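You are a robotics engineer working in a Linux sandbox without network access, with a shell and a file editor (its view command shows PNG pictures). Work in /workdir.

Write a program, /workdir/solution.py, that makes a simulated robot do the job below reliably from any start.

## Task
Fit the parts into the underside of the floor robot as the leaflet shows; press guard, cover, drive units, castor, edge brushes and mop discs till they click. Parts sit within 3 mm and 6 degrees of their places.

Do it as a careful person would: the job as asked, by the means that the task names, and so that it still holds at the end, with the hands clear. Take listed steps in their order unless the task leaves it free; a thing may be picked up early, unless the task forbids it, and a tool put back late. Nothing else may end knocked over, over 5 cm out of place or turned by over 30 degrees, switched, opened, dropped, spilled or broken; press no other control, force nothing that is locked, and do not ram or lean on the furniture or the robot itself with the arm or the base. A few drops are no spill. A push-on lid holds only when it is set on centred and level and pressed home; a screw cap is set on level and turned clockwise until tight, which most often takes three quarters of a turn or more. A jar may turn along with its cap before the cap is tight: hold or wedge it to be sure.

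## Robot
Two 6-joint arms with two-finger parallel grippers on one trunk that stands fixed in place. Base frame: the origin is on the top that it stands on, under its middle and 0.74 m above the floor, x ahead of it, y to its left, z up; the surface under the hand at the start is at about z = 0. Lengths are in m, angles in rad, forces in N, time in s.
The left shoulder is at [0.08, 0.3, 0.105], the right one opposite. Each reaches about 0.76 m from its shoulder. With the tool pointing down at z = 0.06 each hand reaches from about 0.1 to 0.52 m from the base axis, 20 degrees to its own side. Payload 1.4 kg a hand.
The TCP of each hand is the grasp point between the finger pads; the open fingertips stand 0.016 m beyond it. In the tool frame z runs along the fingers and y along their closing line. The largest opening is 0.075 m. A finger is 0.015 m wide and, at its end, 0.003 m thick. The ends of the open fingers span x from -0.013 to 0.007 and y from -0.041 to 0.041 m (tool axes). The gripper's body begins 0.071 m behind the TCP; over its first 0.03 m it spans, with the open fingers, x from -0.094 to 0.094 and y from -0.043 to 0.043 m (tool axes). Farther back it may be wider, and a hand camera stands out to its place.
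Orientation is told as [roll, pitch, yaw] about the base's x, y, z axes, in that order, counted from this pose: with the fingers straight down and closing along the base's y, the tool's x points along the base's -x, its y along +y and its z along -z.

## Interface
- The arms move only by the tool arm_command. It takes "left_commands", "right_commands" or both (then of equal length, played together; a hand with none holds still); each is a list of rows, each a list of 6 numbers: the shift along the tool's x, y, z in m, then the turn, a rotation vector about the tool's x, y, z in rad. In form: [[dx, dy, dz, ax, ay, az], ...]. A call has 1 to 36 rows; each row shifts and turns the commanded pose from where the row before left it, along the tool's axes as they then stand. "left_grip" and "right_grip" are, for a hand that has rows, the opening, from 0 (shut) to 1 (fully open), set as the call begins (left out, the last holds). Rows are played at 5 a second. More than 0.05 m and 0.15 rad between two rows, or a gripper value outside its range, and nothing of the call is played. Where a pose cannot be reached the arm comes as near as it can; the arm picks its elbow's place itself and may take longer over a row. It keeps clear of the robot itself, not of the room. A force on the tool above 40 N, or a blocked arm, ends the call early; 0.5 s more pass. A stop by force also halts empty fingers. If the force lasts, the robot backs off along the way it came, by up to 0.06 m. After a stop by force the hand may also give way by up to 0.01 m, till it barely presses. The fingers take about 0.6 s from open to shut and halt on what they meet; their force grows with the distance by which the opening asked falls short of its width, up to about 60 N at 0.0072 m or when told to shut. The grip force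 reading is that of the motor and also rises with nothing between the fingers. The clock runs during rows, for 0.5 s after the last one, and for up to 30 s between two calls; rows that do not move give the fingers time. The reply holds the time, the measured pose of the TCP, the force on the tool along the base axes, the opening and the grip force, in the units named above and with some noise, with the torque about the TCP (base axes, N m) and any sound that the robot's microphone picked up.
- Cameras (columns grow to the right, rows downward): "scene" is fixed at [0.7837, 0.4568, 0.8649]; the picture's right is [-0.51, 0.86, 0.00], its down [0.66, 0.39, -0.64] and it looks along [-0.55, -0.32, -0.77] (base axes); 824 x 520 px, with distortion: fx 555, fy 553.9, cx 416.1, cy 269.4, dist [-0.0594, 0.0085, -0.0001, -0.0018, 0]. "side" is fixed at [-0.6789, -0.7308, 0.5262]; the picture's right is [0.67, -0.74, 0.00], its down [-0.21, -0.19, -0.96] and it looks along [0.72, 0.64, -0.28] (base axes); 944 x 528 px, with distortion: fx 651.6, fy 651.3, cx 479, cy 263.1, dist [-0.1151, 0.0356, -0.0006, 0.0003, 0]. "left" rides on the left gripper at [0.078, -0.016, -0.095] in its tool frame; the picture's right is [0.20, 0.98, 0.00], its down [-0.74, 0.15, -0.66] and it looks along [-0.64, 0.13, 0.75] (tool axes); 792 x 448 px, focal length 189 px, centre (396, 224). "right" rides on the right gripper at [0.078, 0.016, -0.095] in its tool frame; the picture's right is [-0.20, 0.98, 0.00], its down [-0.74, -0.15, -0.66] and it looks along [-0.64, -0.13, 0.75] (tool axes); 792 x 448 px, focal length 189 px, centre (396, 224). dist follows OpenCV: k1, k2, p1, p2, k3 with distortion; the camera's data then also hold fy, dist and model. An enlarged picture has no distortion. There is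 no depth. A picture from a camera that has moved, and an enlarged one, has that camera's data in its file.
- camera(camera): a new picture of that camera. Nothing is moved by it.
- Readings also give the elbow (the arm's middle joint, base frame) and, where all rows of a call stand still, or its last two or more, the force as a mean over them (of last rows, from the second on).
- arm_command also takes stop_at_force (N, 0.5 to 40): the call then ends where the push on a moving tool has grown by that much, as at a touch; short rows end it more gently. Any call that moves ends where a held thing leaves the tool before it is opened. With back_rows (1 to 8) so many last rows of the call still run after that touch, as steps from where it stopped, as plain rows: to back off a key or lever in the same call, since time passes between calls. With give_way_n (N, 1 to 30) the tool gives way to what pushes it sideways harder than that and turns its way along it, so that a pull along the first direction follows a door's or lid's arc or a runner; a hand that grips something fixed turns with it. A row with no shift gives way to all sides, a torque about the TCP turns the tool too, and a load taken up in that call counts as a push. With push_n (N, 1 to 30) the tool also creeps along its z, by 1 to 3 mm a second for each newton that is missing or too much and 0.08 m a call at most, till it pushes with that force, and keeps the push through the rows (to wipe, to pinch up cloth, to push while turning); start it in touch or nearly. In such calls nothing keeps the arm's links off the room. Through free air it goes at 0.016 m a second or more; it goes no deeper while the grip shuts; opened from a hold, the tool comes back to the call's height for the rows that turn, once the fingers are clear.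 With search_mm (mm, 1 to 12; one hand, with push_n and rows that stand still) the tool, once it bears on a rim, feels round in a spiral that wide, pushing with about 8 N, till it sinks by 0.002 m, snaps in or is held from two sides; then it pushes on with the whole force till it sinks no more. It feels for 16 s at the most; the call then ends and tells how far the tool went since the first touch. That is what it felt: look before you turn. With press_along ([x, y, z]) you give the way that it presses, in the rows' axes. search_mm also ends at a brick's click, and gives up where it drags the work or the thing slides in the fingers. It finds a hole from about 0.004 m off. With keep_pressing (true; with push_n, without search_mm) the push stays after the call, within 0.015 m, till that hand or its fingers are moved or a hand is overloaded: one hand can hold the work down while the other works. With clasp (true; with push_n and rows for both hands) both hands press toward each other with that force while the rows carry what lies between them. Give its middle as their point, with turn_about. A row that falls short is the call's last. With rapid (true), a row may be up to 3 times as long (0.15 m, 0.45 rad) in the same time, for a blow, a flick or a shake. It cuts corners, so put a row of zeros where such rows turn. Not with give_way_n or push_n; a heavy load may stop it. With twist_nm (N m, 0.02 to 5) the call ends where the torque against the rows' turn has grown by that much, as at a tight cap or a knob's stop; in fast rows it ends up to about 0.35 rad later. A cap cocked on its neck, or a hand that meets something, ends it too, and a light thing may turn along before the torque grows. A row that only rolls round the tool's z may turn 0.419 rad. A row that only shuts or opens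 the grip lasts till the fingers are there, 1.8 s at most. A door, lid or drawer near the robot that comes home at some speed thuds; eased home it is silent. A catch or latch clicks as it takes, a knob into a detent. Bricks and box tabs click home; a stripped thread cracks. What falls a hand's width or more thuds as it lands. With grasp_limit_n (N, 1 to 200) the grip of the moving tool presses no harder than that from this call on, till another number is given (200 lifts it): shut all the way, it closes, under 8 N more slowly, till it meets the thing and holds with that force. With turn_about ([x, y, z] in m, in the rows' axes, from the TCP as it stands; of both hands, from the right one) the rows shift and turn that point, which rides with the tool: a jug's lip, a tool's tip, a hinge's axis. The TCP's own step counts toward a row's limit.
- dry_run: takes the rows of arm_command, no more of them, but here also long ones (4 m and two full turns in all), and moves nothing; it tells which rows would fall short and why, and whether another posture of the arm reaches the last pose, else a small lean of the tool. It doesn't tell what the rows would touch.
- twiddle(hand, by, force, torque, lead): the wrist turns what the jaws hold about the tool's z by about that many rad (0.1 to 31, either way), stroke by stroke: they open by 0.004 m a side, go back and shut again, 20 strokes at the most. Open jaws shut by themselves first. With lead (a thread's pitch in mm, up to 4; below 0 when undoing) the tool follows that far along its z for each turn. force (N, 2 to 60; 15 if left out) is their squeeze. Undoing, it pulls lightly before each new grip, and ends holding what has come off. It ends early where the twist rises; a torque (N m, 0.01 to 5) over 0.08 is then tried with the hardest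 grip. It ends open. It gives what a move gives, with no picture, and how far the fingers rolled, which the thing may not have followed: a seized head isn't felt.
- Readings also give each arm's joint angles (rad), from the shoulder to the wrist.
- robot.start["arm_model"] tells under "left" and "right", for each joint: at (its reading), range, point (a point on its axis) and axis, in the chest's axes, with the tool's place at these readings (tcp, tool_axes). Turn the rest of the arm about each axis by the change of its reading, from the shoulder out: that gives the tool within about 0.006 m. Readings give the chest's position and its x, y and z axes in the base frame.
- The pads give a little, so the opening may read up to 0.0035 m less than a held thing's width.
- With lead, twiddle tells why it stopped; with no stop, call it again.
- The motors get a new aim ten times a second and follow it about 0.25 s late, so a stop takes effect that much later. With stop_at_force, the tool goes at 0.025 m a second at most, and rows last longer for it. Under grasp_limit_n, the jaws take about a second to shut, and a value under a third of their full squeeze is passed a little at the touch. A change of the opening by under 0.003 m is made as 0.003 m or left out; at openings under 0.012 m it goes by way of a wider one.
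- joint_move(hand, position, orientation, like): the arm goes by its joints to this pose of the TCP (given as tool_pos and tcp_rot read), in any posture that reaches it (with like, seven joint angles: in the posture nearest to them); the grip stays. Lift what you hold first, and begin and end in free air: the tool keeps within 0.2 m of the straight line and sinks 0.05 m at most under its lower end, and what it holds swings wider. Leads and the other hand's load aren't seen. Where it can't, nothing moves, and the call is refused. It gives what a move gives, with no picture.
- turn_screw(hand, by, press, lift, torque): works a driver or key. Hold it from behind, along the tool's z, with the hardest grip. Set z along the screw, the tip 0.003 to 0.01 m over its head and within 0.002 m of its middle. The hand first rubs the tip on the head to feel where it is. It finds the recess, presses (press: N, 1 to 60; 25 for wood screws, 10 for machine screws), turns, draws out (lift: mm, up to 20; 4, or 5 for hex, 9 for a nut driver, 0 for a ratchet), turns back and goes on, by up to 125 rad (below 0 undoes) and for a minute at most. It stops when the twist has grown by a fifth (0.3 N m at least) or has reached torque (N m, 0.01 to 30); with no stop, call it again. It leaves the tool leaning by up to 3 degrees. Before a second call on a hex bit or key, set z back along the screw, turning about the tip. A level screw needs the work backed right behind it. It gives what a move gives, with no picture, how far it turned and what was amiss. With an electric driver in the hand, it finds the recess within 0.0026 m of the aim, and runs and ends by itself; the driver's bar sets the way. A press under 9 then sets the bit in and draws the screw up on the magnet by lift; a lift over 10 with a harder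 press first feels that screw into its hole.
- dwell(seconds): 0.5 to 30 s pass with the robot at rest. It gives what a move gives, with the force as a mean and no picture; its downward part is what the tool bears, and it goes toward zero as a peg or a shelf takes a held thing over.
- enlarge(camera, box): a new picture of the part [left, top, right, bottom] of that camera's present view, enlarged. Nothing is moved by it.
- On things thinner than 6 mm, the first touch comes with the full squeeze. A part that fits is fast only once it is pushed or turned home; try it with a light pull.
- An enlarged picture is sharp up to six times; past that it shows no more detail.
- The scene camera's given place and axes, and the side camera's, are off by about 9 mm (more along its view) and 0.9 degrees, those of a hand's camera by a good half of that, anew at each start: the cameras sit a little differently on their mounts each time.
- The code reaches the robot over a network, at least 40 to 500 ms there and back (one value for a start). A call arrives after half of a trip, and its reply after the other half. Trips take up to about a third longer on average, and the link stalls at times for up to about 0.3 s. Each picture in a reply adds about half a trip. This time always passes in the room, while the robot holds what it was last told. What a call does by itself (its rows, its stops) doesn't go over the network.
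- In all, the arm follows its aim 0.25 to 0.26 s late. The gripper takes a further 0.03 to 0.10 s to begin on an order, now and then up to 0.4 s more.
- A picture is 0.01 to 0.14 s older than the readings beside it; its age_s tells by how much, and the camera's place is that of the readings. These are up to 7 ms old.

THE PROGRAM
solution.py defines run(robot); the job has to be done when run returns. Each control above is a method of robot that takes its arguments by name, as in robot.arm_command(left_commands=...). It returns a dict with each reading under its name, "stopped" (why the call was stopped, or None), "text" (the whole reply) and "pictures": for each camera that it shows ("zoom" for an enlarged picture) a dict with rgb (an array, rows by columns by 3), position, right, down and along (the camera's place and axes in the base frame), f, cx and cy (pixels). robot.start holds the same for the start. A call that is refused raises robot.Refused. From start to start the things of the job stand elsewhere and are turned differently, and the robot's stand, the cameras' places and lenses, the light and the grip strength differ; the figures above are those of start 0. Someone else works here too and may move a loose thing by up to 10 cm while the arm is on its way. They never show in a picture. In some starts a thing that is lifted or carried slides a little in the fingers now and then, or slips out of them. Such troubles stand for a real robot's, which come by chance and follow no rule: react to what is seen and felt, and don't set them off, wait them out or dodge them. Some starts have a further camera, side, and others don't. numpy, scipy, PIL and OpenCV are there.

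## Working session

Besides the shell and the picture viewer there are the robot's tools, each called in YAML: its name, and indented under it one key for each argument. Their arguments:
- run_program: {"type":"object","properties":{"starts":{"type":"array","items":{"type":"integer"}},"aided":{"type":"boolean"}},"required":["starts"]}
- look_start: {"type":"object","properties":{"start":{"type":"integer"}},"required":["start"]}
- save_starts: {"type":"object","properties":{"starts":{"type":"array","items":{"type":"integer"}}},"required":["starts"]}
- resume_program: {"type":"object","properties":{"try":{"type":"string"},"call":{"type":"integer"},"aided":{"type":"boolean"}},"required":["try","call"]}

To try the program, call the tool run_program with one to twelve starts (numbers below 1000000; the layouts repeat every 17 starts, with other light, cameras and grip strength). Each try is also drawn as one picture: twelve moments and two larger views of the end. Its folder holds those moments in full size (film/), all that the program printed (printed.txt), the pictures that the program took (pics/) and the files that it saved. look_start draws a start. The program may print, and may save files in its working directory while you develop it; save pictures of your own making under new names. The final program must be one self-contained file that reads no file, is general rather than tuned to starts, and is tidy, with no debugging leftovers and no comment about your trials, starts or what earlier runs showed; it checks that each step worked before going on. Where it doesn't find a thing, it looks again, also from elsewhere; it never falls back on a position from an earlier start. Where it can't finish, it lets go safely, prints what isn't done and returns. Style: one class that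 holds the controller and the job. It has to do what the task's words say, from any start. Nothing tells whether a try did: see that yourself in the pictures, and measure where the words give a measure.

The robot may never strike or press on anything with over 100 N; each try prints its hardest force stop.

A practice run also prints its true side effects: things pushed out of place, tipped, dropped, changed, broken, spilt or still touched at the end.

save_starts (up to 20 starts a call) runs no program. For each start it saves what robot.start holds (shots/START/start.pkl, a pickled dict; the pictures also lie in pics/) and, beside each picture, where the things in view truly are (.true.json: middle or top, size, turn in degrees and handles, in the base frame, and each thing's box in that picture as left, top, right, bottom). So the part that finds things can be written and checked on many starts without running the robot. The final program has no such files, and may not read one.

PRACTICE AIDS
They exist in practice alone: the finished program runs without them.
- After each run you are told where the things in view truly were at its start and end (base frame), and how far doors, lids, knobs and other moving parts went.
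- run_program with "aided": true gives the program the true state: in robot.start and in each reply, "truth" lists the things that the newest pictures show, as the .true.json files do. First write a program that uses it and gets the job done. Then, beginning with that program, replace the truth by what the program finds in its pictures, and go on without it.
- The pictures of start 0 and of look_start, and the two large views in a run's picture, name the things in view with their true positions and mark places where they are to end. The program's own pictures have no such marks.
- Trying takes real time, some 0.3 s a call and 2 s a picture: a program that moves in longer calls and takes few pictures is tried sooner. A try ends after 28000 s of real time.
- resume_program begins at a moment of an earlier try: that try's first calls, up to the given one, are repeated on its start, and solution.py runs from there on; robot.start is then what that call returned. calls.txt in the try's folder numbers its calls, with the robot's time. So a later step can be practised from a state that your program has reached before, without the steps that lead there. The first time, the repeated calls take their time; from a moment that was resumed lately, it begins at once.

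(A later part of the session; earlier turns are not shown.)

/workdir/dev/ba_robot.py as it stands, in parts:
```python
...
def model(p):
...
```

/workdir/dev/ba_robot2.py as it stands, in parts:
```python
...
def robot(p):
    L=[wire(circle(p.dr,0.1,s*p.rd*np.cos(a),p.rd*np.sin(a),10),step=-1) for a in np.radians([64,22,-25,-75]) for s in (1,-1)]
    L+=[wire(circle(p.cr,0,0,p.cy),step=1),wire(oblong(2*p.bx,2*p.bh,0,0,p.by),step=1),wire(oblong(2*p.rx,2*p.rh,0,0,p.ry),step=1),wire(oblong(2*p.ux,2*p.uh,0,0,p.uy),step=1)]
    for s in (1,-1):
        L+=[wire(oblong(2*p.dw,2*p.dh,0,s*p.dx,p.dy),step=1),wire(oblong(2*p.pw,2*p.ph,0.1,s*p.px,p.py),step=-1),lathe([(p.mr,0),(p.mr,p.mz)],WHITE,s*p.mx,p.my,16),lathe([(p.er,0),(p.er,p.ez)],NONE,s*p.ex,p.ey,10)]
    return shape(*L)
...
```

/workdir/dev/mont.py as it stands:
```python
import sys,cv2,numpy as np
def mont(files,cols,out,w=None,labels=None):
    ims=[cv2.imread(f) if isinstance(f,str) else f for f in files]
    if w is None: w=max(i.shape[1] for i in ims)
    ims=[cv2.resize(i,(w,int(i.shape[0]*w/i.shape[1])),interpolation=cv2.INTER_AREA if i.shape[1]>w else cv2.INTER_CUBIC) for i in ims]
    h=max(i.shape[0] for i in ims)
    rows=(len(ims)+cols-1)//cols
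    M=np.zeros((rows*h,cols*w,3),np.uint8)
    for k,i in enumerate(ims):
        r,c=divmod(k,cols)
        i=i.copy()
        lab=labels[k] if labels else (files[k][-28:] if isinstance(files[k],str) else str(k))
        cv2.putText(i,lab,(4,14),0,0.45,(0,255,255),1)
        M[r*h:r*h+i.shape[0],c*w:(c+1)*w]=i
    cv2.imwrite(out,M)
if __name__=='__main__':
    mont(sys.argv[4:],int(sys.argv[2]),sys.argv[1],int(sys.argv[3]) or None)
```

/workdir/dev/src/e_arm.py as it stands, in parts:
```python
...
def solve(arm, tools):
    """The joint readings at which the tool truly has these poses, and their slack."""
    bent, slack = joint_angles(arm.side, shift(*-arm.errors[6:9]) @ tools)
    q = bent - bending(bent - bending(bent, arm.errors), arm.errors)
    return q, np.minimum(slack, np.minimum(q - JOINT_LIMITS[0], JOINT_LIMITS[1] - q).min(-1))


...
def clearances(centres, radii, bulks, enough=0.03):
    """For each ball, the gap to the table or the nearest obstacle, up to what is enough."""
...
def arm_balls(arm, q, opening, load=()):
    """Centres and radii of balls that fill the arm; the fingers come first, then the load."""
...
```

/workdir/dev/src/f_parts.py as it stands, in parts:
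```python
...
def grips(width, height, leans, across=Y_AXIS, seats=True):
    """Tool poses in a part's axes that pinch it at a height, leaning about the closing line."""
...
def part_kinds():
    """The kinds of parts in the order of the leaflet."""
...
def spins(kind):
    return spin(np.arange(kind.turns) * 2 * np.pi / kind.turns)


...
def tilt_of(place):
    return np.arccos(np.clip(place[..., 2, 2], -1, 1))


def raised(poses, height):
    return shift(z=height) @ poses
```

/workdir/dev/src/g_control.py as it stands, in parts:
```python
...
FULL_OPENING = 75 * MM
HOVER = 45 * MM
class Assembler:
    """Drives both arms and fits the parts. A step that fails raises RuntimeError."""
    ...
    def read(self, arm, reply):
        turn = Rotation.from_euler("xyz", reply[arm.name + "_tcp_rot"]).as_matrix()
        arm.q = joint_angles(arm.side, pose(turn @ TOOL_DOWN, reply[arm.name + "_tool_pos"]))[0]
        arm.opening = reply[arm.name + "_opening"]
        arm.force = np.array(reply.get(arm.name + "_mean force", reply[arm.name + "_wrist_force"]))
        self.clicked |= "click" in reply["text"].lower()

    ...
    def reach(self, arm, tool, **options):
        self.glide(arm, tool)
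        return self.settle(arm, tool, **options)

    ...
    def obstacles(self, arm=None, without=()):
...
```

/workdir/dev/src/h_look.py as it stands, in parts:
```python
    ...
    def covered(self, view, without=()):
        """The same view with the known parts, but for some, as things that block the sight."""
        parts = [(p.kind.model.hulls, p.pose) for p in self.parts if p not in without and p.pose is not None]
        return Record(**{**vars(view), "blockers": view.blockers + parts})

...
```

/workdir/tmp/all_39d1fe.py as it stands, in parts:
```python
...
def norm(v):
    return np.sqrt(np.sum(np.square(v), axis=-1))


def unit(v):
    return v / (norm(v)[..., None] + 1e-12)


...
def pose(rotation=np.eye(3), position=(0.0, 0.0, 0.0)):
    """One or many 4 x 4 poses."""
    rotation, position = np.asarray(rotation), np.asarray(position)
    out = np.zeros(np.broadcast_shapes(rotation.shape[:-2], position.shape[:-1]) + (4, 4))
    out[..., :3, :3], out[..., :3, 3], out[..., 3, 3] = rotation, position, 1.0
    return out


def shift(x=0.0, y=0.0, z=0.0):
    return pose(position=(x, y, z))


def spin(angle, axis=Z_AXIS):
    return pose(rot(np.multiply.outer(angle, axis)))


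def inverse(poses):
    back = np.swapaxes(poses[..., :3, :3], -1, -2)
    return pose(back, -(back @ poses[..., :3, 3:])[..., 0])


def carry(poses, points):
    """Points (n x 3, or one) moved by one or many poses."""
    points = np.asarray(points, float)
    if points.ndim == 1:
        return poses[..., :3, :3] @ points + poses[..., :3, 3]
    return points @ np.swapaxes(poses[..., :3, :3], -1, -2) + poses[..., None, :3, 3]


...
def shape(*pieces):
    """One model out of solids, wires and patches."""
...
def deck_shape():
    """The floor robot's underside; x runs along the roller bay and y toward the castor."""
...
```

```bash
cd /workdir; cat dev/src/f_parts.py dev/src/g_control.py dev/src/h_look.py; cat dev/lib.py; cat solution.py
```

```text
# ---------------------------------------------------------------- the parts and how they are held

LYING = spin(np.pi / 2, X_AXIS)
PINCH = 10 * MM


def grips(width, height, leans, across=Y_AXIS, seats=True):
    """Tool poses in a part's axes that pinch it at a height, leaning about the closing line."""
    out = []
    for lean, flip in product(np.radians(leans), (0, np.pi)):
        upright = spin(flip + np.arctan2(-across[0], across[1])) @ pose(TOOL_DOWN)
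        rise = max(0.0, 6 * np.cos(lean) + 5.5 * abs(np.sin(lean)) - 6) if abs(lean) < 0.6 else 0.0
        out.append(Record(pose=shift(z=(height + rise) * MM) @ upright @ spin(lean, Y_AXIS) @ shift(z=-PINCH),
                          width=width * MM, lean=lean, seats=seats))
    return out


def part_kind(name, model, bulks, holds, seats, mouth, turns=2, cap=False, clicks=False, lying=None, pushes=((0, 0),)):
    """seats: (x, y, z) of the part's foot on the deck. mouth: the height at which it meets its seat.

    turns: how many ways round it fits. cap: it goes over its seat, not into it.
    lying: the turn that lays it on its side. pushes: where a fingertip presses it home.
    """
    ways = np.array(list(product((-1.0, 0.0, 1.0), (-1.0, 0.0, 1.0), (-1.0, 1.0))))
    rims = np.c_[unit(ways[:, :2]), ways[:, 2]]
    corners = np.concatenate([carry(b.pose, b.half * (rims if b.rounded else ways)) for b in bulks])
    return Record(name=name, model=model, bulks=bulks, grips=holds, corners=corners,
                  seats=[shift(*np.multiply(seat, MM)) for seat in seats], mouth=mouth * MM, turns=turns,
                  cap=cap, clicks=clicks, lying=lying, pushes=np.multiply(pushes, MM), round=turns > 2,
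                  height=model.high[2])


def part_kinds():
    """The kinds of parts in the order of the leaflet."""
    slight = (0, 10, -10, 20, -20, 30, -30)
    steep = [sign * lean for lean in (40, 45, 50, 70, 90, 110) for sign in (1, -1)]
    pair = (1, -1)
    return [
        part_kind("brush roller", roller_shape(), [bulk(148, 33, 0, 31)], grips(31, 16.5, slight),
                  [(0, -2, -14)], 0, turns=1, pushes=[(68, 0), (-68, 0)]),
        part_kind("roller guard", frame_shape((164, 48.5), (122.5, 33.5), 13.3, GREY, 0.4), [bulk(164, 49, 0, 13)],
                  grips(49, 9.5, slight), [(0, -2, 0)], 8, cap=True, clicks=True, pushes=[(71, 0), (-71, 0)]),
        part_kind("battery", shape(block(71, 37, 0, 32, NAVY, bevel=1.0)), [bulk(71, 37, 0, 32)],
                  grips(37, 21, slight), [(0, 68, -24)], 0),
        part_kind("battery cover", shape(block(80, 46, 0, 12.2, SLATE, bevel=1.0)), [bulk(80, 46, 0, 12)],
                  grips(46, 9, slight), [(0, 68, 0)], 8, cap=True, clicks=True),
        part_kind("drive unit", drive_shape(), [bulk(29, 71, 0, 34), bulk(18, 44, 34, 53)],
                  grips(29, 22, slight, X_AXIS) + grips(71, 21, steep, seats=False),
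                  [(108 * side, -4, -24) for side in pair], 0, clicks=True, lying=ALONG_X),
        part_kind("castor", castor_shape(), [drum(14.5, 0, 46)],
                  grips(29, 22, slight, X_AXIS) + grips(29, 22, steep, X_AXIS, seats=False),
                  [(0, 116, -24)], 0, turns=24, clicks=True, lying=LYING),
        part_kind("dust box", frame_shape((66, 52), (60.8, 46.7), 34, CLEAR, 0.3, CLEAR), [bulk(66, 52, 0, 34)],
                  grips(52, 23, slight), [(0, -80, -24)], 0, pushes=[(31.5, 0), (-31.5, 0)]),
        part_kind("filter", frame_shape((59, 45), (52.3, 38.2), 19.2, ORANGE, 1.0, WHITE), [bulk(59, 45, 0, 19)],
                  grips(45, 15, slight), [(0, -80, 0)], 10),
        part_kind("edge brush", brush_shape(), [drum(12, 0, 22), drum(36, 0, 6)], grips(24, 16, slight),
                  [(84 * side, 83, 0) for side in pair], 11, turns=24, cap=True, clicks=True),
        part_kind("mop disc", mop_shape(), [drum(28.5, 0, 21)], grips(57, 13, slight),
                  [(69 * side, -82, 0) for side in pair], 10, turns=24, cap=True, clicks=True)]


DECK_BULKS = [drum(140, -61, 0)] + [drum(r, 0, 12, side * x, y) for side in (1, -1)
                                    for r, x, y in ((8, 69, -82), (5, 84, 83))]
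STAND_BULKS = [drum(55, 0, 80), drum(40, 0, 900)] + [
    body for y in (300, -300) for body in (drum(55, 0, 140, 65, y), bulk(100, 220, 0, 22, 60, y))]


def spins(kind):
    return spin(np.arange(kind.turns) * 2 * np.pi / kind.turns)


def yaw_of(place):
    return np.arctan2(place[1, 0], place[0, 0])


def level(place, height):
    """The same place and yaw, lying flat at a height."""
    return shift(place[0, 3], place[1, 3], height) @ spin(yaw_of(place))


def tilt_of(place):
    return np.arccos(np.clip(place[..., 2, 2], -1, 1))


def raised(poses, height):
    return shift(z=height) @ poses


# ---------------------------------------------------------------- the controller and the job

FRICTION = np.array([5.0, 13.0, 17.0, 11.0, 13.0, 12.0]) * 1e-3
FULL_OPENING = 75 * MM
HOVER = 45 * MM


class Assembler:
    """Drives both arms and fits the parts. A step that fails raises RuntimeError."""

    def __init__(self, robot):
        self.robot = robot
        self.kinds = part_kinds()
        self.deck_model = deck_shape()
        self.deck = self.board = self.leaflet = None
        self.parts = []
        self.clicked = False
        self.random = np.random.default_rng(1)
        self.arms = [self.make_arm(name, side) for name, side in (("left", 1.0), ("right", -1.0))]

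    # -------------------------------------------------------- moving

    def make_arm(self, name, side):
        start = self.robot.start
        arm = Record(name=name, side=side, errors=np.zeros(len(ERROR_SIGMAS)), covariance=np.diag(ERROR_SIGMAS ** 2),
                     sightings=[], balance=None, part=None, held=None, adrift=True)
        self.read(arm, start)
        arm.aim = arm.q
        arm.given_mount = inverse(links(side, arm.q)[-1]) @ camera_pose(start["pictures"][name])
        arm.rest = np.array([-0.85, -0.55, 1.75, 1.2, np.pi / 2, 0.0])
        q = self.random.uniform([-1.7, -0.9, 0.6, -0.2, 0.7, -1.9], [1.7, 1.2, 2.5, 1.45, 2.45, 1.9], (12000, 6))
        tools = links(side, q)[-1]
        arm.postures = q[(tools[:, 2, 2] < -0.55) & (tools[:, 2, 3] > 0.1) & (tools[:, 2, 3] < 0.3)]
        return arm

    def read(self, arm, reply):
        turn = Rotation.from_euler("xyz", reply[arm.name + "_tcp_rot"]).as_matrix()
        arm.q = joint_angles(arm.side, pose(turn @ TOOL_DOWN, reply[arm.name + "_tool_pos"]))[0]
        arm.opening = reply[arm.name + "_opening"]
        arm.force = np.array(reply.get(arm.name + "_mean force", reply[arm.name + "_wrist_force"]))
        self.clicked |= "click" in reply["text"].lower()

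    def play(self, arm, aims, opening=None, **options):
        """Commands the joints through the aims, one a row. False if the arm was stopped."""
        aims = np.clip(np.atleast_2d(aims), *JOINT_LIMITS)
        if opening is not None:
            options[arm.name + "_grip"] = float(np.clip(opening / FULL_OPENING, 0, 1))
        while True:
            steps = np.diff(np.vstack([arm.aim, aims]), axis=0)
            rows = rows_through(links(arm.side, arm.aim)[-1], links(arm.side, aims)[-1])
            long = np.flatnonzero((norm(rows[:, :3]) > 0.048) | (norm(rows[:, 3:]) > 0.145))
            if not len(long):
                break
            aims = np.insert(aims, long, aims[long] - steps[long] / 2, axis=0)
        for first in range(0, len(rows), 36):
            reply = self.robot.arm_command(**{arm.name + "_commands": rows[first:first + 36].tolist()}, **options)
            self.read(arm, reply)
            arm.aim = aims[:first + 36][-1]
            if reply["stopped"] or "push_n" in options:
                arm.aim, arm.adrift = arm.q, True
                return not reply["stopped"]
        return True

    def anchor(self, arm):
        """Makes the commanded pose known again after a call that changed it by itself."""
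        tool = links(arm.side, arm.q)[-1]
        angles = Rotation.from_matrix(tool[:3, :3] @ TOOL_DOWN).as_euler("xyz")
        try:
            reply = self.robot.joint_move(hand=arm.name, position=tool[:3, 3].tolist(), orientation=angles.tolist(),
                                          like=np.insert(arm.q, 2, 0.0).tolist())
        except self.robot.Refused:
            return
        arm.aim, arm.adrift = arm.q, bool(reply["stopped"])
        self.read(arm, reply)

    def set_grip(self, arm, opening, **options):
        self.play(arm, np.tile(arm.aim, (4, 1)), opening, **options)

    def glide(self, arm, tool, step=6 * MM, **options):
        """Moves in a straight line, each joint's aim leading it by its friction."""
        start = true_tool(arm, arm.q)
        way = gap(start, tool)
        count = int(max(norm(way[:3]) / step, norm(way[3:]) / (8 * step))) + 2
        shares = np.sin(np.arange(count + 1) / count * np.pi / 2) ** 2
        path = solve(arm, nudge(start, np.outer(shares, way)))[0]
        rates = np.diff(path, axis=0) / np.diff(shares)[:, None]
        aims = path[1:] + FRICTION * np.sign(rates) * (np.abs(rates) > 0.002)
        return self.play(arm, np.vstack([aims, aims[-1]]), **options)

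    def settle(self, arm, tool, tolerance=0.9 * MM, tries=5, pivot=np.zeros(3)):
        """Works off what is left of a move with those joints that are worth breaking loose."""
        subsets = np.array(list(product((0.0, 1.0), repeat=6)))
        weights = np.r_[1, 1, 0.7, 0.08, 0.08, 0.08]
        for attempt in range(tries + 1):
            now = true_tool(arm, arm.q)
            miss = gap(now, tool, pivot) * weights
            if norm(miss) < tolerance or attempt == tries:
                break
            effect = gap(now, true_tool(arm, arm.q + 1e-6 * np.eye(6)), pivot).T * weights[:, None] / 1e-6
            moves = (np.linalg.pinv(effect * subsets[:, None]) @ miss) * subsets
            scatter = np.maximum(0.0015, 0.005 - np.abs(moves)) * subsets * norm(effect.T)
            move = moves[np.argmin(norm(miss - moves @ effect.T) ** 2 + norm(scatter) ** 2)]
            if not move.any():
                break
            way, lead = np.sign(move), arm.aim - arm.q
            aim = arm.q + np.where(way != 0, move + way * np.clip(lead * way, FRICTION, 2 * FRICTION + 0.01), 0.6 * lead)
            self.play(arm, [(arm.aim + aim) / 2, aim, aim])
        return norm(miss)

    def reach(self, arm, tool, **options):
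        self.glide(arm, tool)
        return self.settle(arm, tool, **options)

    # -------------------------------------------------------- keeping clear

    def obstacles(self, arm=None, without=()):
        bulks = list(STAND_BULKS)
        if self.deck is not None:
            bulks += placed(DECK_BULKS, self.deck) + placed([bulk(780, 320, 0, 12)], self.board)
            bulks += placed([bulk(430, 200, -130, 0, y=95)], self.leaflet @ spin(np.radians(66), X_AXIS) @ shift(y=0.05))
            bulks += placed([bulk(430, 120, -130, 0, y=55)], self.leaflet @ spin(np.radians(66), X_AXIS))
        for part in self.parts:
            if part not in without and part.pose is not None:
                bulks += placed(part.kind.bulks, part.pose)
        for other in self.arms if arm else ():
            if other is not arm:
                centres, radii = arm_balls(other, other.q, other.opening)
                large = radii > 12 * MM
                bulks += [placed([drum(r + 10, -r - 10, r + 10)], shift(*c))[0] for c, r in zip(centres[large], radii[large] / MM)]
        return bulks

    def room(self, arm, q, bulks):
        """The least gap between the arm, with what it holds, and anything else."""
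        load = () if arm.part is None else np.pad(carry(arm.held, arm.part.kind.corners), ((0, 0), (0, 1)))
        return clearances(*arm_balls(arm, q, arm.opening, load), bulks).min(-1)

    def route(self, arm, goal):
        """Joint angles to pass through on a free way to goal."""
        bulks = self.obstacles(arm, [arm.part])
        ends = np.array([arm.q, goal])
        tools = true_tool(arm, ends)
        allowed = self.room(arm, ends, bulks) - 3 * MM
        lifts = [np.clip(solve(arm, raised(tools, height))[0], *(JOINT_LIMITS + [[0.05], [-0.05]]))
                 for height in (0.03, 0.07, 0.12)]
        high = arm.postures[links(arm.side, arm.postures)[-1][:, 2, 3] > 0.2]
        detours = high[np.argsort(norm(high - ends[0]) + norm(high - ends[1]))[:40:5]]
        nodes = np.vstack([ends, *lifts, detours])
        paths = [[0, *up, *over, *down, 1] for up in ([], [2], [4], [6]) for down in ([], [3], [5], [7])
                 for over in [[]] + [[k] for k in range(8, len(nodes))]]
        paths.sort(key=lambda path: norm(np.diff(nodes[path], axis=0) * [2, 2, 2, 1, 1, 0.5]).sum() + 0.1 * len(path))
        margins = {}

        def margin(a, b):
            if (a, b) not in margins:
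                q = np.linspace(nodes[a], nodes[b], 4 + int(norm(nodes[b] - nodes[a]) / 0.05))
                away = norm(true_tool(arm, q)[:, None, :3, 3] - tools[:, :3, 3])
                needed = np.minimum((allowed + 0.25 * away).min(1), 24 * MM)
                margins[a, b] = (self.room(arm, q, bulks) - needed).min()
            return margins[a, b]

        for shortfall in (0, 6 * MM, 12 * MM):
            for path in paths:
                if all(margin(a, b) >= -shortfall for a, b in zip(path, path[1:])):
                    return nodes[path[1:]]
        raise RuntimeError(f"the {arm.name} arm has no free way")

    def travel(self, arm, goal, opening=None):
        """Goes by a free way to these joint angles."""
        for node in self.route(arm, goal):
            steps = gap(*(links(arm.side, np.linspace(arm.q, node, 9)[part])[-1] for part in (slice(8), slice(1, 9))))
            count = int(8 * max(norm(steps[:, :3]).max() / 0.028, norm(steps[:, 3:]).max() / 0.085)) + 2
            shares = np.sin(np.arange(1, count + 1) / count * np.pi / 2) ** 2
            lead = 0.8 * FRICTION * np.tanh((node - arm.q) / 0.01)
            if not self.play(arm, np.vstack([arm.q + np.outer(shares, node - arm.q) + lead, node + lead])):
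                raise RuntimeError(f"the {arm.name} arm was stopped on its way")
            if arm.adrift and self.room(arm, arm.q, self.obstacles(arm, [arm.part])) > 20 * MM:
                self.anchor(arm)
        if opening is not None and abs(opening - arm.opening) > 2 * MM:
            self.set_grip(arm, opening)

    def take_over(self, arm):
        """Sends the other arm out of the way."""
        for other in self.arms:
            if other is not arm and norm(other.q - other.rest) > 0.15:
                self.travel(other, other.rest)

    # -------------------------------------------------------- looking

    def enlarge(self, camera, given, place, points):
        """An enlarged picture of what a camera at place, with the given data, shows of the points."""
        local = carry(inverse(place), points)
        spots = local[:, :2] / np.maximum(local[:, 2:], 0.02) * given["f"] + [given["cx"], given["cy"]]
        size = np.array(given["rgb"].shape[1::-1], float)
        low, high = np.clip(spots.min(0), 0, size), np.clip(spots.max(0), 0, size)
        extent = size * np.clip(((high - low) / size).max(), 0.18, 1.0)
        corner = np.clip((low + high - extent) / 2, 0, size - extent)
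        box = np.r_[corner, corner + extent].round().astype(int).tolist()
        return self.robot.enlarge(camera=camera, box=box)["pictures"]["zoom"]

    def look(self, arm, points):
        """The hand camera's view of the points."""
        picture = self.enlarge(arm.name, self.robot.start["pictures"][arm.name], true_camera(arm, arm.q), points)
        arm.q = joint_angles(arm.side, camera_pose(picture) @ inverse(arm.given_mount))[0]
        if arm.balance is None:
            arm.balance = board_tint([picture, self.robot.start["pictures"][arm.name]])
        if arm.balance is None:
            raise RuntimeError(f"the {arm.name} camera does not show the board")
        hand = (hand_shape(arm.opening).hulls, true_tool(arm, arm.q))
        return make_view(picture, true_camera(arm, arm.q), [hand], arm.balance)

    def covered(self, view, without=()):
        """The same view with the known parts, but for some, as things that block the sight."""
        parts = [(p.kind.model.hulls, p.pose) for p in self.parts if p not in without and p.pose is not None]
        return Record(**{**vars(view), "blockers": view.blockers + parts})

    def viewpoints(self, arm, points, best_distance, count=1, unlike=(), shares=0.6):
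        """Free postures, unlike each other and those given, from which the camera sees the points."""
        q = arm.postures
        tools = true_tool(arm, q)
        cameras = tools @ mount(arm)
        local = carry(inverse(cameras), points)
        slopes = local[..., :2] / np.maximum(local[..., 2:], 0.01)
        seen = (np.abs(slopes[..., 0]) < 1.5) & (np.abs(slopes[..., 1]) < 1.1)
        in_tool = carry(inverse(tools), points)
        seen &= ~hidden(in_tool.reshape(-1, 3), mount(arm)[:3, 3], hand_shape(arm.opening).hulls).reshape(seen.shape)
        sight = cameras[:, :3, 3] - points.mean(0)
        cost = (4 * (1 - seen.mean(1)) + 2 * np.abs(np.log(norm(sight) / best_distance))
                + 2.5 * (1 - unit(sight)[:, 2]) + 0.3 * norm(slopes.mean(1)))
        order = np.argsort(cost)[:400]
        order = order[seen[order].mean(1) >= shares]
        order = order[self.room(arm, q[order], self.obstacles(arm)) > 28 * MM]
        chosen, taken = [], list(unlike)
        while len(chosen) < count and len(order):
            alike = sum(np.exp(-(norm((q[order] - other) * [2, 2, 2, 1.5, 1.5, 0.7]) / 1.2) ** 2) for other in taken)
            best = order[np.argmin(cost[order] + 2 * alike)]
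            chosen.append(q[best])
            taken.append(q[best])
            order = order[order != best]
        return chosen

    # -------------------------------------------------------- the floor robot and the arms' errors

    def search_deck(self, view, spots, covariance):
        """The floor robot's pose in a view, tried at the spots and at every yaw."""
        model = self.deck_model
        poses = pose(position=spots)
        poses = poses[np.argsort(-rate(model, shift(*spots.mean(0)), poses, [view], 0.01)[0])[:1]]
        middle = anneal(shape(dict(corners=model.corners, skin=model.skin, skin_normals=model.skin_normals,
                                   skin_paints=model.skin_paints), wire(circle(136))), poses[0], covariance, [view], 4).pose
        turned = middle @ spin(np.radians(np.arange(0, 360, 4)))
        scores = np.array([rate(model, place, place[None], [view], 3 * MM)[1][0] for place in turned])
        peaks = np.flatnonzero((scores >= np.roll(scores, 1)) & (scores >= np.roll(scores, -1)))
        return max((locate(model, turned[k], covariance, [view]) for k in peaks[np.argsort(-scores[peaks])[:3]]),
                   key=lambda found: found.quality)

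    def find_floor_robot(self):
        """Finds the floor robot, its board and the leaflet with the fixed cameras."""
        area = np.array([(x, y, DECK_HEIGHT) for x in np.arange(0.2, 0.56, 0.01) for y in np.arange(-0.4, 0.41, 0.01)])
        spread_of_camera = np.diag([0.012, 0.012, 0.012, 0.02, 0.02, 0.05]) ** 2
        for camera in [name for name in ("scene", "side") if name in self.robot.start["pictures"]] * 2:
            given = self.robot.start["pictures"][camera]
            place = camera_pose(given)
            picture = self.enlarge(camera, given, place, carry(shift(0.35), oblong(0.5, 1.3)))
            balance = board_tint([picture])
            if balance is None:
                continue
            wide = make_view(picture, place, balance=balance)
            scores = rate(self.deck_model, shift(*area.mean(0)), pose(position=area), [wide], 0.01)[0]
            spot = area[scores.argmax()]
            close = make_view(self.enlarge(camera, given, place, spot + circle(0.2)), place, balance=balance)
            found = self.search_deck(close, spot + np.mgrid[-3:4, -3:4, 0:1].reshape(3, -1).T * 0.01, spread_of_camera)
            if found.quality > 0.25:
                self.deck = level(found.pose, DECK_HEIGHT)
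                wide.pose = self.deck @ inverse(found.pose) @ wide.pose
                return self.find_board(wide)
        raise RuntimeError("the floor robot was not found")

    def find_board(self, view):
        model = board_shape()
        view.blockers.append((self.deck_model.hulls, self.deck))
        turned = shift(*self.deck[:2, 3]) @ spin(np.radians(np.arange(0, 180, 3)))
        start = turned[rate(model, turned[30], turned, [view], 0.01)[0].argmax()]
        self.board = level(locate(model, start, np.diag([0.02, 0.02, 0.001, 0.003, 0.003, 0.05]) ** 2, [view]).pose, 0)
        if self.board[0, 1] < 0:
            self.board = self.board @ spin(np.pi)
        self.leaflet = self.board @ shift(y=0.172)

    def sight_deck(self, arm):
        """Looks at the floor robot and, if it is made out, learns the arm's errors from that."""
        jacobian = camera_jacobian(arm, arm.q, carry(self.deck, self.deck_model.centre))
        covariance = 2 * jacobian @ arm.covariance @ jacobian.T + np.diag([1.5 * MM] * 3 + [0.006] * 3) ** 2
        margin = 2 * np.sqrt(np.trace(covariance[:3, :3]))
        view = self.look(arm, carry(self.deck, circle(0.145 + margin)))
        found = locate(self.deck_model, self.deck, covariance, [view])
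        if found.quality < 0.5 and margin > 0.02:
            spots = self.deck[:3, 3] + np.mgrid[-6:7, -6:7, 0:1].reshape(3, -1).T * 0.01
            found = self.search_deck(view, spots, covariance)
        if found.quality < 0.45 or found.count < 120:
            return False
        camera = self.deck @ inverse(found.pose) @ view.pose
        lever = np.eye(6)
        lever[:3, 3:] = cross(camera[:3, 3] - carry(self.deck, self.deck_model.centre), np.eye(3))
        lever[:3, 3:] = -lever[:3, 3:].T
        scatter = lever @ np.linalg.inv(found.information) @ lever.T * 4 + np.diag([0.6 * MM] * 3 + [0.0025] * 3) ** 2
        arm.sightings.append(Record(q=arm.q, camera=camera, weight=np.linalg.cholesky(np.linalg.inv(scatter)).T))
        calibrate(arm)
        return True

    def learn_arm(self, arm, wanted=9):
        self.take_over(arm)
        points = carry(self.deck, np.vstack([circle(0.12, sides=12), circle(0.06, sides=6)]))
        tried = []
        while len(arm.sightings) < wanted and len(tried) < 2 * wanted:
            for q in self.viewpoints(arm, points, 0.25, unlike=tried):
                self.travel(arm, q, FULL_OPENING)
                self.sight_deck(arm)
            tried.append(arm.q)
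        if len(arm.sightings) < 4:
            raise RuntimeError(f"the {arm.name} camera does not make out the floor robot")

    def prepare(self):
        for arm in self.arms:
            self.anchor(arm)
            self.play(arm, arm.q + np.outer(np.linspace(0.25, 1, 4), [0, -0.25, 0.1, -0.1, 0, 0]))
            self.travel(arm, arm.rest)
        self.find_floor_robot()
        for arm in self.arms:
            self.learn_arm(arm)
import os
os.environ['OPENBLAS_NUM_THREADS']='1'
import glob,os
_d=os.path.dirname(os.path.abspath(__file__))
_src=''.join(open(_f).read() for _f in sorted(glob.glob(_d+'/src/*.py')))
import hashlib; _f=f'{_d}/../tmp/all_{hashlib.md5(_src.encode()).hexdigest()[:6]}.py'
if not os.path.exists(_f): open(_f,'w').write(_src)
exec(compile(_src,_f,'exec'))
import json,pickle,time
from mont import mont
np.set_printoptions(precision=2,suppress=True,linewidth=200)
def loadpic(f):
    p=json.load(open(f[:-3]+'json')); p['rgb']=np.ascontiguousarray(cv2.imread(f)[:,:,::-1]); return p
def canvas(v,S=1): return cv2.resize(np.clip((v.image[:,:,::-1]/255.)**0.75*330,0,255).astype(np.uint8),None,fx=S,fy=S,interpolation=cv2.INTER_CUBIC)
def draw(v,model,T,im=None,S=1,col=None):
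    if im is None: im=canvas(v,S)
    e=visible_edges(model,T,v)
    if len(e.points)<2: return im
    off,w,_=match_edges(v,T,e,1.2,model.centre); u=edge_lines(v,inverse(v.pose)@T,e)[1]
    for a,b in zip(u,w): cv2.circle(im,tuple(np.round(((a+0.5)*S-0.5)*8).astype(int)),7,col or ((0,255,0) if b>0.3 else (0,0,255)),-1,cv2.LINE_AA,3)
    return im
def bundle(build,par,free,obs,blurs=(4,3,2,2,1.5,1.5,1,1,1),prior=None,reg=1.0):
    """obs: records with view, T (pose), optional key; refines shared shape params and each pose"""
    par=dict(par)
    for blur in blurs:
        cache={}
        H=np.eye(len(free))*reg; g=np.zeros(len(free))
        for o in obs:
            key=getattr(o,'key',None)
            if key not in cache:
                mk=(lambda p:build(Record(**p))) if key is None else (lambda p:build(Record(**p),key))
                cache[key]=mk(par),[mk({**par,k:par[k]+1e-4}) for k in free]
            m,ms=cache[key]
            P=prior if prior is not None else framed(np.eye(3),[.01]*3+[.1]*3)
            f=refine(m,o.T,[o.view],P,(blur,)); o.T=f.pose; o.q=f.support
            e=visible_edges(m,o.T,o.view,2000)
            if len(e.points)<10: continue
            r,w,Jm=match_edges(o.view,o.T,e,blur,m.centre); w=w*e.weight; o.rms=np.sqrt((w*r*r).sum()/w.sum())
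            K=np.stack([((((x.points-m.points)[e.index]+(x.bevel-m.bevel)[e.index,None]*e.outward*e.rim[:,None])/1e-4@o.T[:3,:3].T)*Jm[:,:3]).sum(1) if len(x.points)==len(m.points) else 0*r for x in ms],1)
            A=Jm.T@(w[:,None]*Jm)+P; B=Jm.T@(w[:,None]*K); S=np.linalg.solve(A,B)
            H+=K.T@(w[:,None]*K)-B.T@S; g+=K.T@(w*r)-S.T@(Jm.T@(w*r))
        for k,x in zip(free,np.linalg.solve(H,g)): par[k]+=x
    print({k:round(float(par[k]),2) for k in free},'q',np.array([o.q for o in obs]),'rms',round(np.mean([getattr(o,'rms',0) for o in obs]),2))
    return par

cv2.setNumThreads(1)
import sys; sys.path.insert(0,'/workdir/dev')
from lib import *
def run(robot):
    t0=time.time(); J=Assembler(robot); J.prepare()
    print('deck',J.deck[:3,3]*1e3,np.degrees(yaw_of(J.deck)),'board',J.board[:3,3]*1e3,np.degrees(yaw_of(J.board)),time.time()-t0,time.process_time())
    for a in J.arms:
        r=np.array([gap(s.camera,true_camera(a,s.q)) for s in a.sightings])*1e3
        print(len(a.sightings),np.round(a.errors*1e3),r.std(0))
```

View /workdir/start0/pics/000_scene.png

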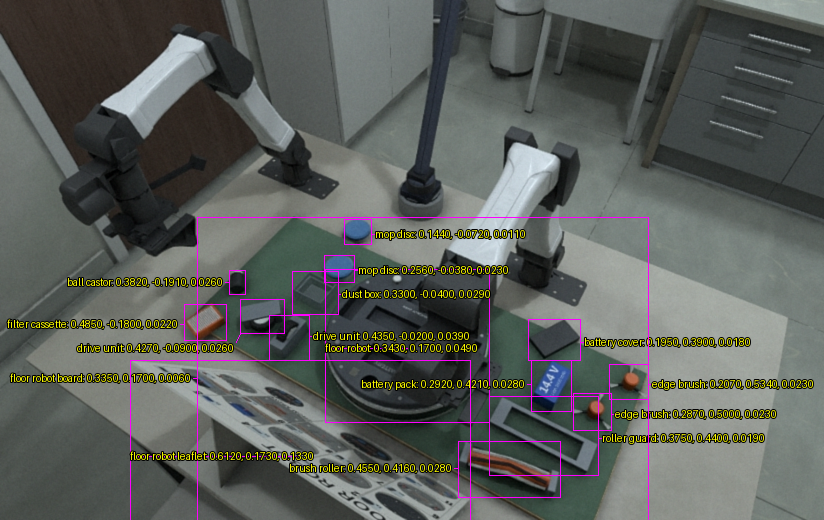

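```bash
cd /workdir; python3 - <<'E'
import json
d=json.load(open('shots/0/pics/000_scene.true.json'))
print(type(d))
for t in (d if isinstance(d,list) else d.get('things',d)):
    print(t)
E
ls runs/011_start0 runs/011_start0/pics | head -50; head -c 1500 runs/011_start0/calls.txt
```

```text
<class 'dict'>
{'name': 'floor robot', 'centre': [0.343, 0.17, 0.049], 'size': [0.28, 0.28, 0.073], 'yaw': -90.0, 'tilt': 0, 'foot_top_z': [0.012, 0.085], 'box': [325, 269, 489, 422]}
{'name': 'brush roller', 'centre': [0.455, 0.416, 0.028], 'size': [0.148, 0.033, 0.031], 'yaw': 101.0, 'tilt': 0, 'foot_top_z': [0.012, 0.043], 'box': [458, 441, 560, 497]}
{'name': 'battery pack', 'centre': [0.292, 0.421, 0.028], 'size': [0.071, 0.037, 0.032], 'yaw': 178.0, 'tilt': 0, 'foot_top_z': [0.012, 0.044], 'box': [531, 360, 571, 411]}
{'name': 'dust box', 'centre': [0.33, -0.04, 0.029], 'size': [0.066, 0.052, 0.034], 'yaw': -90.0, 'tilt': 0, 'foot_top_z': [0.012, 0.046], 'box': [292, 271, 338, 314]}
{'name': 'filter cassette', 'centre': [0.485, -0.18, 0.022], 'size': [0.059, 0.045, 0.019], 'yaw': -17.0, 'tilt': 0, 'foot_top_z': [0.012, 0.031], 'box': [184, 304, 226, 340]}
{'name': 'roller guard', 'centre': [0.375, 0.44, 0.019], 'size': [0.164, 0.049, 0.013], 'yaw': -90.0, 'tilt': 0, 'foot_top_z': [0.012, 0.025], 'box': [489, 396, 598, 475]}
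{'name': 'battery cover', 'centre': [0.195, 0.39, 0.018], 'size': [0.08, 0.046, 0.012], 'yaw': 149.0, 'tilt': 0, 'foot_top_z': [0.012, 0.024], 'box': [528, 319, 580, 360]}
{'name': 'drive unit', 'centre': [0.435, -0.02, 0.039], 'size': [0.029, 0.071, 0.053], 'yaw': -90.0, 'tilt': 0, 'foot_top_z': [0.012, 0.065], 'box': [269, 315, 309, 360]}
{'name': 'edge brush', 'centre': [0.287, 0.5, 0.023], 'size': [0.065, 0.057, 0.022], 'yaw': -90.0, 'tilt': 0, 'foot_top_z': [0.012, 0.034], 'box': [573, 393, 611, 430]}
{'name': 'mop disc', 'centre': [0.144, -0.072, 0.011], 'size': [0.057, 0.057, 0.021], 'yaw': -118.0, 'tilt': 0, 'foot_top_z': [0.0, 0.021], 'box': [344, 219, 371, 244]}
{'name': 'drive unit', 'centre': [0.427, -0.09, 0.026], 'size': [0.029, 0.071, 0.053], 'yaw': 44.0, 'tilt': 90, 'foot_top_z': [0.012, 0.041], 'box': [240, 299, 284, 333]}
{'name': 'edge brush', 'centre': [0.207, 0.534, 0.023], 'size': [0.065, 0.057, 0.022], 'yaw': -81.0, 'tilt': 0, 'foot_top_z': [0.012, 0.034], 'box': [609, 364, 648, 399]}
{'name': 'mop disc', 'centre': [0.256, -0.038, 0.023], 'size': [0.057, 0.057, 0.021], 'yaw': -6.0, 'tilt': 0, 'foot_top_z': [0.012, 0.033], 'box': [324, 255, 354, 282]}
{'name': 'ball castor', 'centre': [0.382, -0.191, 0.026], 'size': [0.029, 0.029, 0.046], 'yaw': -141.0, 'tilt': 90, 'foot_top_z': [0.012, 0.041], 'box': [229, 270, 245, 294]}
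{'name': 'floor robot board', 'centre': [0.335, 0.17, 0.006], 'size': [0.78, 0.32, 0.012], 'yaw': -90.0, 'tilt': 0, 'foot_top_z': [0.0, 0.012], 'box': [197, 217, 648, 545]}
{'name': 'floor robot leaflet', 'centre': [0.612, 0.173, 0.133], 'size': [0.42, 0.193, 0.265], 'yaw': -91.0, 'tilt': 0, 'foot_top_z': [0.0, 0.265], 'box': [130, 360, 470, 548]}
runs/011_start0:
calls.txt
film
film.png
pics
printed.txt
solution.py

runs/011_start0/pics:
000_left.json
000_left.png
000_right.json
000_right.png
000_scene.json
000_scene.png
000_side.json
000_side.png
009_zoom.json
009_zoom.png
010_zoom.json
010_zoom.png
014_zoom.json
014_zoom.png
018_zoom.json
018_zoom.png
021_zoom.json
021_zoom.png
023_zoom.json
023_zoom.png
029_zoom.json
029_zoom.png
032_zoom.json
032_zoom.png
035_zoom.json
035_zoom.png
039_zoom.json
039_zoom.png
042_zoom.json
042_zoom.png
046_zoom.json
046_zoom.png
051_zoom.json
051_zoom.png
055_zoom.json
055_zoom.png
059_zoom.json
059_zoom.png
062_zoom.json
062_zoom.png
064_zoom.json
1 1.0 s joint_move
2 2.6 s arm_command
3 6.1 s arm_command
4 7.0 s joint_move
5 8.6 s arm_command
6 12.1 s arm_command
7 12.4 s enlarge
8 13.0 s enlarge
9 22.3 s arm_command
10 25.0 s arm_command
11 25.3 s enlarge
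12 33.7 s arm_command
13 38.4 s arm_command
14 38.7 s enlarge
15 41.5 s arm_command
16 41.7 s enlarge
17 46.1 s arm_command
18 46.4 s enlarge
19 54.7 s arm_command
20 59.9 s arm_command
21 61.8 s arm_command
22 62.1 s enlarge
23 65.5 s arm_command
24 65.7 s enlarge
25 72.1 s arm_command
26 72.3 s enlarge
27 80.7 s arm_command
28 81.8 s arm_command
29 82.1 s enlarge
30 89.8 s arm_command
31 90.0 s enlarge
32 94.7 s arm_command
33 101.9 s arm_command
34 102.1 s enlarge
35 110.6 s arm_command
36 114.0 s arm_command
37 115.3 s arm_command
38 115.5 s enlarge
39 123.9 s arm_command
40 125.5 s arm_command
41 125.7 s enlarge
42 134.2 s arm_command
43 135.6 s arm_command
44 135.8 s enlarge
45 144.3 s arm_command
46 144.6 s enlarge
47 148.2 s arm_command
48 148.5 s enlarge
49 153.6 s arm_command
50 153.8 s enlarge
51 162.3 s arm_command
52 163.9 s arm_command
53 164.1 s enlarge
54 169.0 s arm_command
55 169.3 s enlarge
```

```bash
cd /workdir; python3 - <<'E'
import re
def sub(f,a,b,n=1):
    s=open(f).read(); assert a in s,(f,a); open(f,'w').write(s.replace(a,b) if n==0 else s.replace(a,b,n))
f='dev/src/f_parts.py'
sub(f,'''    for lean, flip in product(np.radians(leans), (0, np.pi)):
        upright = spin(flip + np.arctan2(-across[0], across[1])) @ pose(TOOL_DOWN)
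''','''    for lean, flip in product(np.radians(leans), flips):
        upright = spin(flip + np.arctan2(-across[0], across[1])) @ pose(TOOL_DOWN)
''')
sub(f,'across=Y_AXIS, seats=True):','across=Y_AXIS, seats=True, flips=(0,)):')
sub(f,'grips(31, 16.5, slight),','grips(31, 16.5, slight, flips=(0, np.pi)),')
f='dev/src/g_control.py'
sub(f,'        self.kinds = part_kinds()\n','        self.given = robot.start["pictures"]\n        self.kinds = part_kinds()\n')
sub(f,'def obstacles(self, arm=None, without=()):','def obstacles(self, arm=None, without=None):')
sub(f,'if part not in without and part.pose is not None:','if part is not without and part.pose is not None:')
sub(f,'[arm.part]','arm.part',0)
f='dev/src/h_look.py'
sub(f,'self.robot.start["pictures"]','self.given',0)
sub(f,'def covered(self, view, without=()):','def covered(self, view, without=None):')
sub(f,'if p not in without and','if p is not without and')
sub(f,'but for some,','but for one,')
E
cat > dev/src/j_plan.py <<'E'

    # -------------------------------------------------------- planning

    def stands(self, part):
        """Free level places where the part can be set down to be taken anew."""
        kind = part.kind
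        yaws = spin(np.arange(0, 2 * np.pi / kind.turns - 0.01, np.pi / 9))
        stances = list(yaws)
        if kind.lying is not None and tilt_of(part.pose) > 0.8:
            stances += list(spin(np.arange(0, 2 * np.pi, np.pi / 6)) @ kind.lying)
        stances = np.array([shift(*-carry(s, kind.model.centre)[:2], -carry(s, kind.corners)[:, 2].min()) @ s
                            for s in stances])
        spots = np.array([(x, y, 0) for x in np.arange(0.12, 0.49, 0.03) for y in np.arange(-0.48, 0.49, 0.04)])
        places = (pose(position=spots)[:, None] @ stances).reshape(-1, 4, 4)
        corners = carry(places, kind.corners)
        beyond = (np.abs(carry(inverse(self.board), corners)[..., :2]) - [0.39, 0.16]).max(-1)
        on_board = beyond.max(1) < -8 * MM
        places[on_board, 2, 3] += BOARD_HEIGHT
        places = places[on_board | (beyond.min(1) > 15 * MM)]
        things = [b for b in self.obstacles(without=part) if b.half[0] < 0.3]
        corners = carry(places, np.vstack([kind.corners, (kind.corners + kind.model.centre) / 2]))
        corners[..., 2] = 20 * MM
        return places[clearances(corners, 0.0, things).min(1) >= 20 * MM]

    def hold_costs(self, arm, kind, places, spare):
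        """Tool poses and their costs by place, way round and grip; infinite where out of reach."""
        tools = places[:, None, None] @ spins(kind)[:, None] @ np.array([g.pose for g in kind.grips])
        costs = np.full(tools.shape[:-2], np.inf)
        likely = (tools[..., 2, 2] < -0.5) & (norm(carry(tools, WRIST) - [0.06, 0.3 * arm.side, 0.105]) < 0.61)
        slack = np.minimum(*(solve(arm, raised(tools[likely], height))[1] for height in (0, HOVER))) - spare
        lean = np.arccos(-np.clip(tools[likely][:, 2, 2], -1, 1))
        costs[likely] = np.where(slack > 0, 1.2 * lean ** 2 + 0.4 * np.exp(-np.abs(slack) / 0.06), np.inf)
        return tools, costs

    def hand_room(self, arm, tool, opening, bulks):
        """How much room is to spare around the hand at a tool pose and on its way up from there."""
        q = solve(arm, pose(position=np.outer([0, 0.4, 1], HOVER * upward(tool))) @ tool)[0]
        centres, radii = arm_balls(arm, q, opening)
        needed = np.where(np.arange(len(radii)) < 2 * len(FINGER_BALLS), 1.0 * MM, 6 * MM)
        return (clearances(centres, radii, bulks) - needed).min()

    def plan(self, part, seats):
        """The first of the fewest, easiest carries that bring the part to one of the seats."""
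        kind, bulks = part.kind, self.obstacles(without=part)
        for staged in (False, True):
            ends = [raised(seat, kind.release) for seat in seats]
            places = np.array([part.pose, *ends, *(self.stands(part) if staged else ())])
            seat_rows = np.arange(1, 1 + len(seats))
            spare = np.where(np.arange(len(places)) > len(seats), 0.08, 0.03)
            tools, costs = map(np.array, zip(*(self.hold_costs(arm, kind, places, spare) for arm in self.arms)))
            costs[:, seat_rows] *= np.where([g.seats for g in kind.grips], 1.5, np.inf)
            checked = set()
            for _ in range(400):
                total, holds = cheapest_carries(costs, seat_rows)
                fresh = [hold for hold in holds if hold not in checked]
                if not fresh:
                    break
                for hold in fresh:
                    checked.add(hold)
                    widths = [kind.grips[hold[3]].width + extra for extra in ((0, 6 * MM) if hold[1] in seat_rows else (0, 12 * MM))]
                    room = min(self.hand_room(self.arms[hold[0]], tools[hold], min(width, FULL_OPENING), bulks) for width in widths)
                    costs[hold] += np.inf if room < -2 * MM else 0.3 * max(0.0, 1.0 - room / MM)
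            if holds and not fresh and (staged or total < 2.2):
                take, put = holds[:2]
                return Record(arm=self.arms[take[0]], grip=kind.grips[take[3]], take=tools[take], put=tools[put],
                              seat=seats[put[1] - 1] if put[1] in seat_rows else None, total=total, carries=len(holds) // 2)
        raise RuntimeError(f"no arm can bring the {kind.name} to its place")
E
cat >> dev/src/f_parts.py <<'E'


def upward(tool):
    """The direction nearest to straight up in which open fingers slide off what is between them."""
    return unit(Z_AXIS - tool[2, 1] * tool[:3, 1])


def cheapest_carries(costs, goals, most=4):
    """The holds (arm, place, way round, grip), two a carry, that lead from place 0 to a goal."""
    ways, best = costs.argmin(2), costs.min(2)
    remaining = [np.full(best.shape[1], np.inf)]
    remaining[0][goals] = 0.0
    for _ in range(most):
        onward = (best + remaining[-1][:, None]).min(1, keepdims=True)
        remaining.append(np.minimum(remaining[-1], (best + onward + 1.0).min((0, 2))))
    total, holds, place = remaining.pop()[0], [], 0
    while np.isfinite(total) and place not in goals:
        onward = best + remaining.pop()[:, None]
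        arm, grip = np.unravel_index((best[:, place] + onward.min(1)).argmin(), best[:, place].shape)
        target = onward[arm, :, grip].argmin()
        holds += [(arm, k, ways[arm, k, grip], grip) for k in (place, target)]
        place = target
    return total, holds
E
python3 - <<'E'
def sub(f,a,b,n=1):
    s=open(f).read(); assert a in s,(f,a); open(f,'w').write(s.replace(a,b) if n==0 else s.replace(a,b,n))
f='/workdir/dev/src/f_parts.py'
sub(f,"height=model.high[2])","height=model.high[2],\n                  release=max(0.0, 2 * MM - seats[0][2] * MM - carry(holds[0].pose, [0, 0, 16 * MM])[2]))")
f='/workdir/dev/src/j_plan.py'
sub(f,"for height in (0, HOVER))) - spare\n","for height in (0, HOVER)))\n        slack -= spare[np.nonzero(likely)[0]]\n")
E
cat > dev/aid.py <<'E'
from lib import *
NAMES=dict(zip(["brush roller","roller guard","battery pack","battery cover","drive unit","ball castor","dust box","filter cassette","edge brush","mop disc"],range(10)))
def things_of(d):
    return d if isinstance(d,list) else d.get('things',d)
def true_pose(kind,t):
    R=spin(np.radians(t['yaw']))
    if t['tilt']>60: R=R@kind.lying
    return shift(*t['centre'])@R@shift(*-kind.model.centre)
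def true_deck(ts):
    t=[t for t in ts if t['name']=='floor robot'][0]; return shift(*t['centre'][:2],DECK_HEIGHT)@spin(np.radians(t['yaw']))
def all_truth(n):
    out={}
    for f in sorted(glob.glob(f'/workdir/shots/{n%17}/pics/*.true.json')):
        for t in things_of(json.load(open(f))): out[t['name'],tuple(t['centre'])]=t
    return list(out.values())
def adopt(J,ts):
    W=J.deck@inverse(true_deck(ts)); J.parts=[]
    for t in ts:
        if t['name'] in NAMES:
            k=J.kinds[NAMES[t['name']]]; J.parts.append(Record(kind=k,pose=W@true_pose(k,t),seat=None,tilt=t['tilt']))
        if t['name']=='floor robot board':
            J.board=W@shift(*t['centre'][:2])@spin(np.radians(t['yaw']))
            if J.board[0,1]<0: J.board=J.board@spin(np.pi)
            J.leaflet=J.board@shift(y=0.172)
class Fake:
    def __init__(s,n): s.start=pickle.load(open(f'/workdir/shots/{n}/start.pkl','rb'))
class Tap:
    """logs calls, counts them"""
    def __init__(s,robot,count=0): s.r=robot; s.n=count; s.start=robot.start; s.Refused=robot.Refused; s.f=open('log.txt','a'); s.last=None
    def note(s,*a): print(*a,file=s.f,flush=True)
    def __getattr__(s,name):
        def call(**k):
            s.n+=1; r=getattr(s.r,name)(**k); s.last=r
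            o={a:(len(b) if a.endswith('commands') else np.round(b,3) if a!='camera' and a!='hand' else b) for a,b in k.items() if a not in('like','position','orientation')}
            h=k.get('hand') or ('left' if 'left_commands' in k else 'right' if 'right_commands' in k else None)
            extra=[l for l in r['text'].split('\n') if not l.startswith(('t:','left_','right_','chest'))]
            s.note(s.n,name,' '.join(f'{a}={b}' for a,b in o.items()),*(('z',round(r[h+'_tool_pos'][2]*1e3,1),'F',r[h+'_wrist_force'],'op',r[h+'_opening'],r[h+'_grasp_force']) if h else ()),r['stopped'] or '',' | '.join(extra)[:400] if h else '')
            return r
        return call
def save(J,name):
    r=J.robot; J.robot=None; pickle.dump((r.n,J.__dict__),open(name+'.pkl','wb')); J.robot=r; r.note('checkpoint',name,r.n)
def load(robot,f):
    n,d=pickle.load(open(f,'rb')); J=Assembler.__new__(Assembler); J.__dict__=d; J.robot=Tap(robot,n) if robot else None
    J.kinds=part_kinds(); J.deck_model=deck_shape()
    for p in J.parts: p.kind=[k for k in J.kinds if k.name==p.kind.name][0]
    return J
E
cat > dev/t.py <<'E'
from aid import *
import sys
for n in map(int,sys.argv[1:]):
    J=Assembler(Fake(n)); ts=all_truth(n); J.deck=true_deck(ts); adopt(J,ts); out=[]; t0=time.time()
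    for k in J.kinds:
        seats=[J.deck@s for s in k.seats]
        for p in [p for p in J.parts if p.kind is k]:
            try:
                m=J.plan(p,seats[:1]); out.append(f'{k.name[:4]}:{m.arm.name[0]}{m.carries}/{np.degrees(m.grip.lean):.0f}/{m.total:.1f}')
            except RuntimeError as e: out.append(k.name+':FAIL')
            p.pose=seats.pop(0)
    print(n,len(J.parts),' '.join(out),f'{time.time()-t0:.0f}s')
E
cd dev; python3 t.py 0 1 2 3
```

```text
0 13 brus:l1/0/1.1 roll:l1/0/1.1 batt:l1/10/1.2 batt:l1/10/1.1 driv:l1/-20/1.6 driv:r3/-90/4.8 cast:l2/45/3.7 dust:l1/-10/1.2 filt:r1/-30/2.8 edge:l1/10/1.2 edge:l1/-10/1.1 mop :l1/0/1.1 mop :l1/0/1.1 4s
1 13 brus:l2/0/2.3 roll:l1/-30/2.2 batt:r1/-10/1.3 batt:r1/-10/1.2 driv:r1/-10/1.1 driv:r3/-110/5.0 cast:r3/-90/4.7 dust:r1/0/1.1 filt:r1/-10/2.0 edge:l2/0/2.1 edge:l1/20/1.7 mop :r1/0/1.1 mop :r1/0/1.1 7s
2 13 brus:l1/-10/1.4 roll:l1/-20/1.4 batt:l1/-10/1.1 batt:l1/-20/1.4 driv:r1/-30/2.0 driv:r3/-90/4.6 cast:r3/-90/4.6 dust:r1/10/1.6 filt:r1/-30/2.7 edge:l1/0/1.1 edge:l1/-20/1.5 mop :l1/-30/1.9 mop :r1/10/1.3 6s
3 13 brus:l1/-10/1.6 roll:l1/0/1.1 batt:l1/10/1.1 batt:l1/10/1.1 driv:l1/-20/1.6 driv:r2/-45/3.6 cast:r3/-90/4.9 dust:l1/-10/1.2 filt:r1/-30/2.8 edge:l1/10/1.2 edge:l1/-10/1.1 mop :l1/10/1.2 mop :l1/0/1.1 5s
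```

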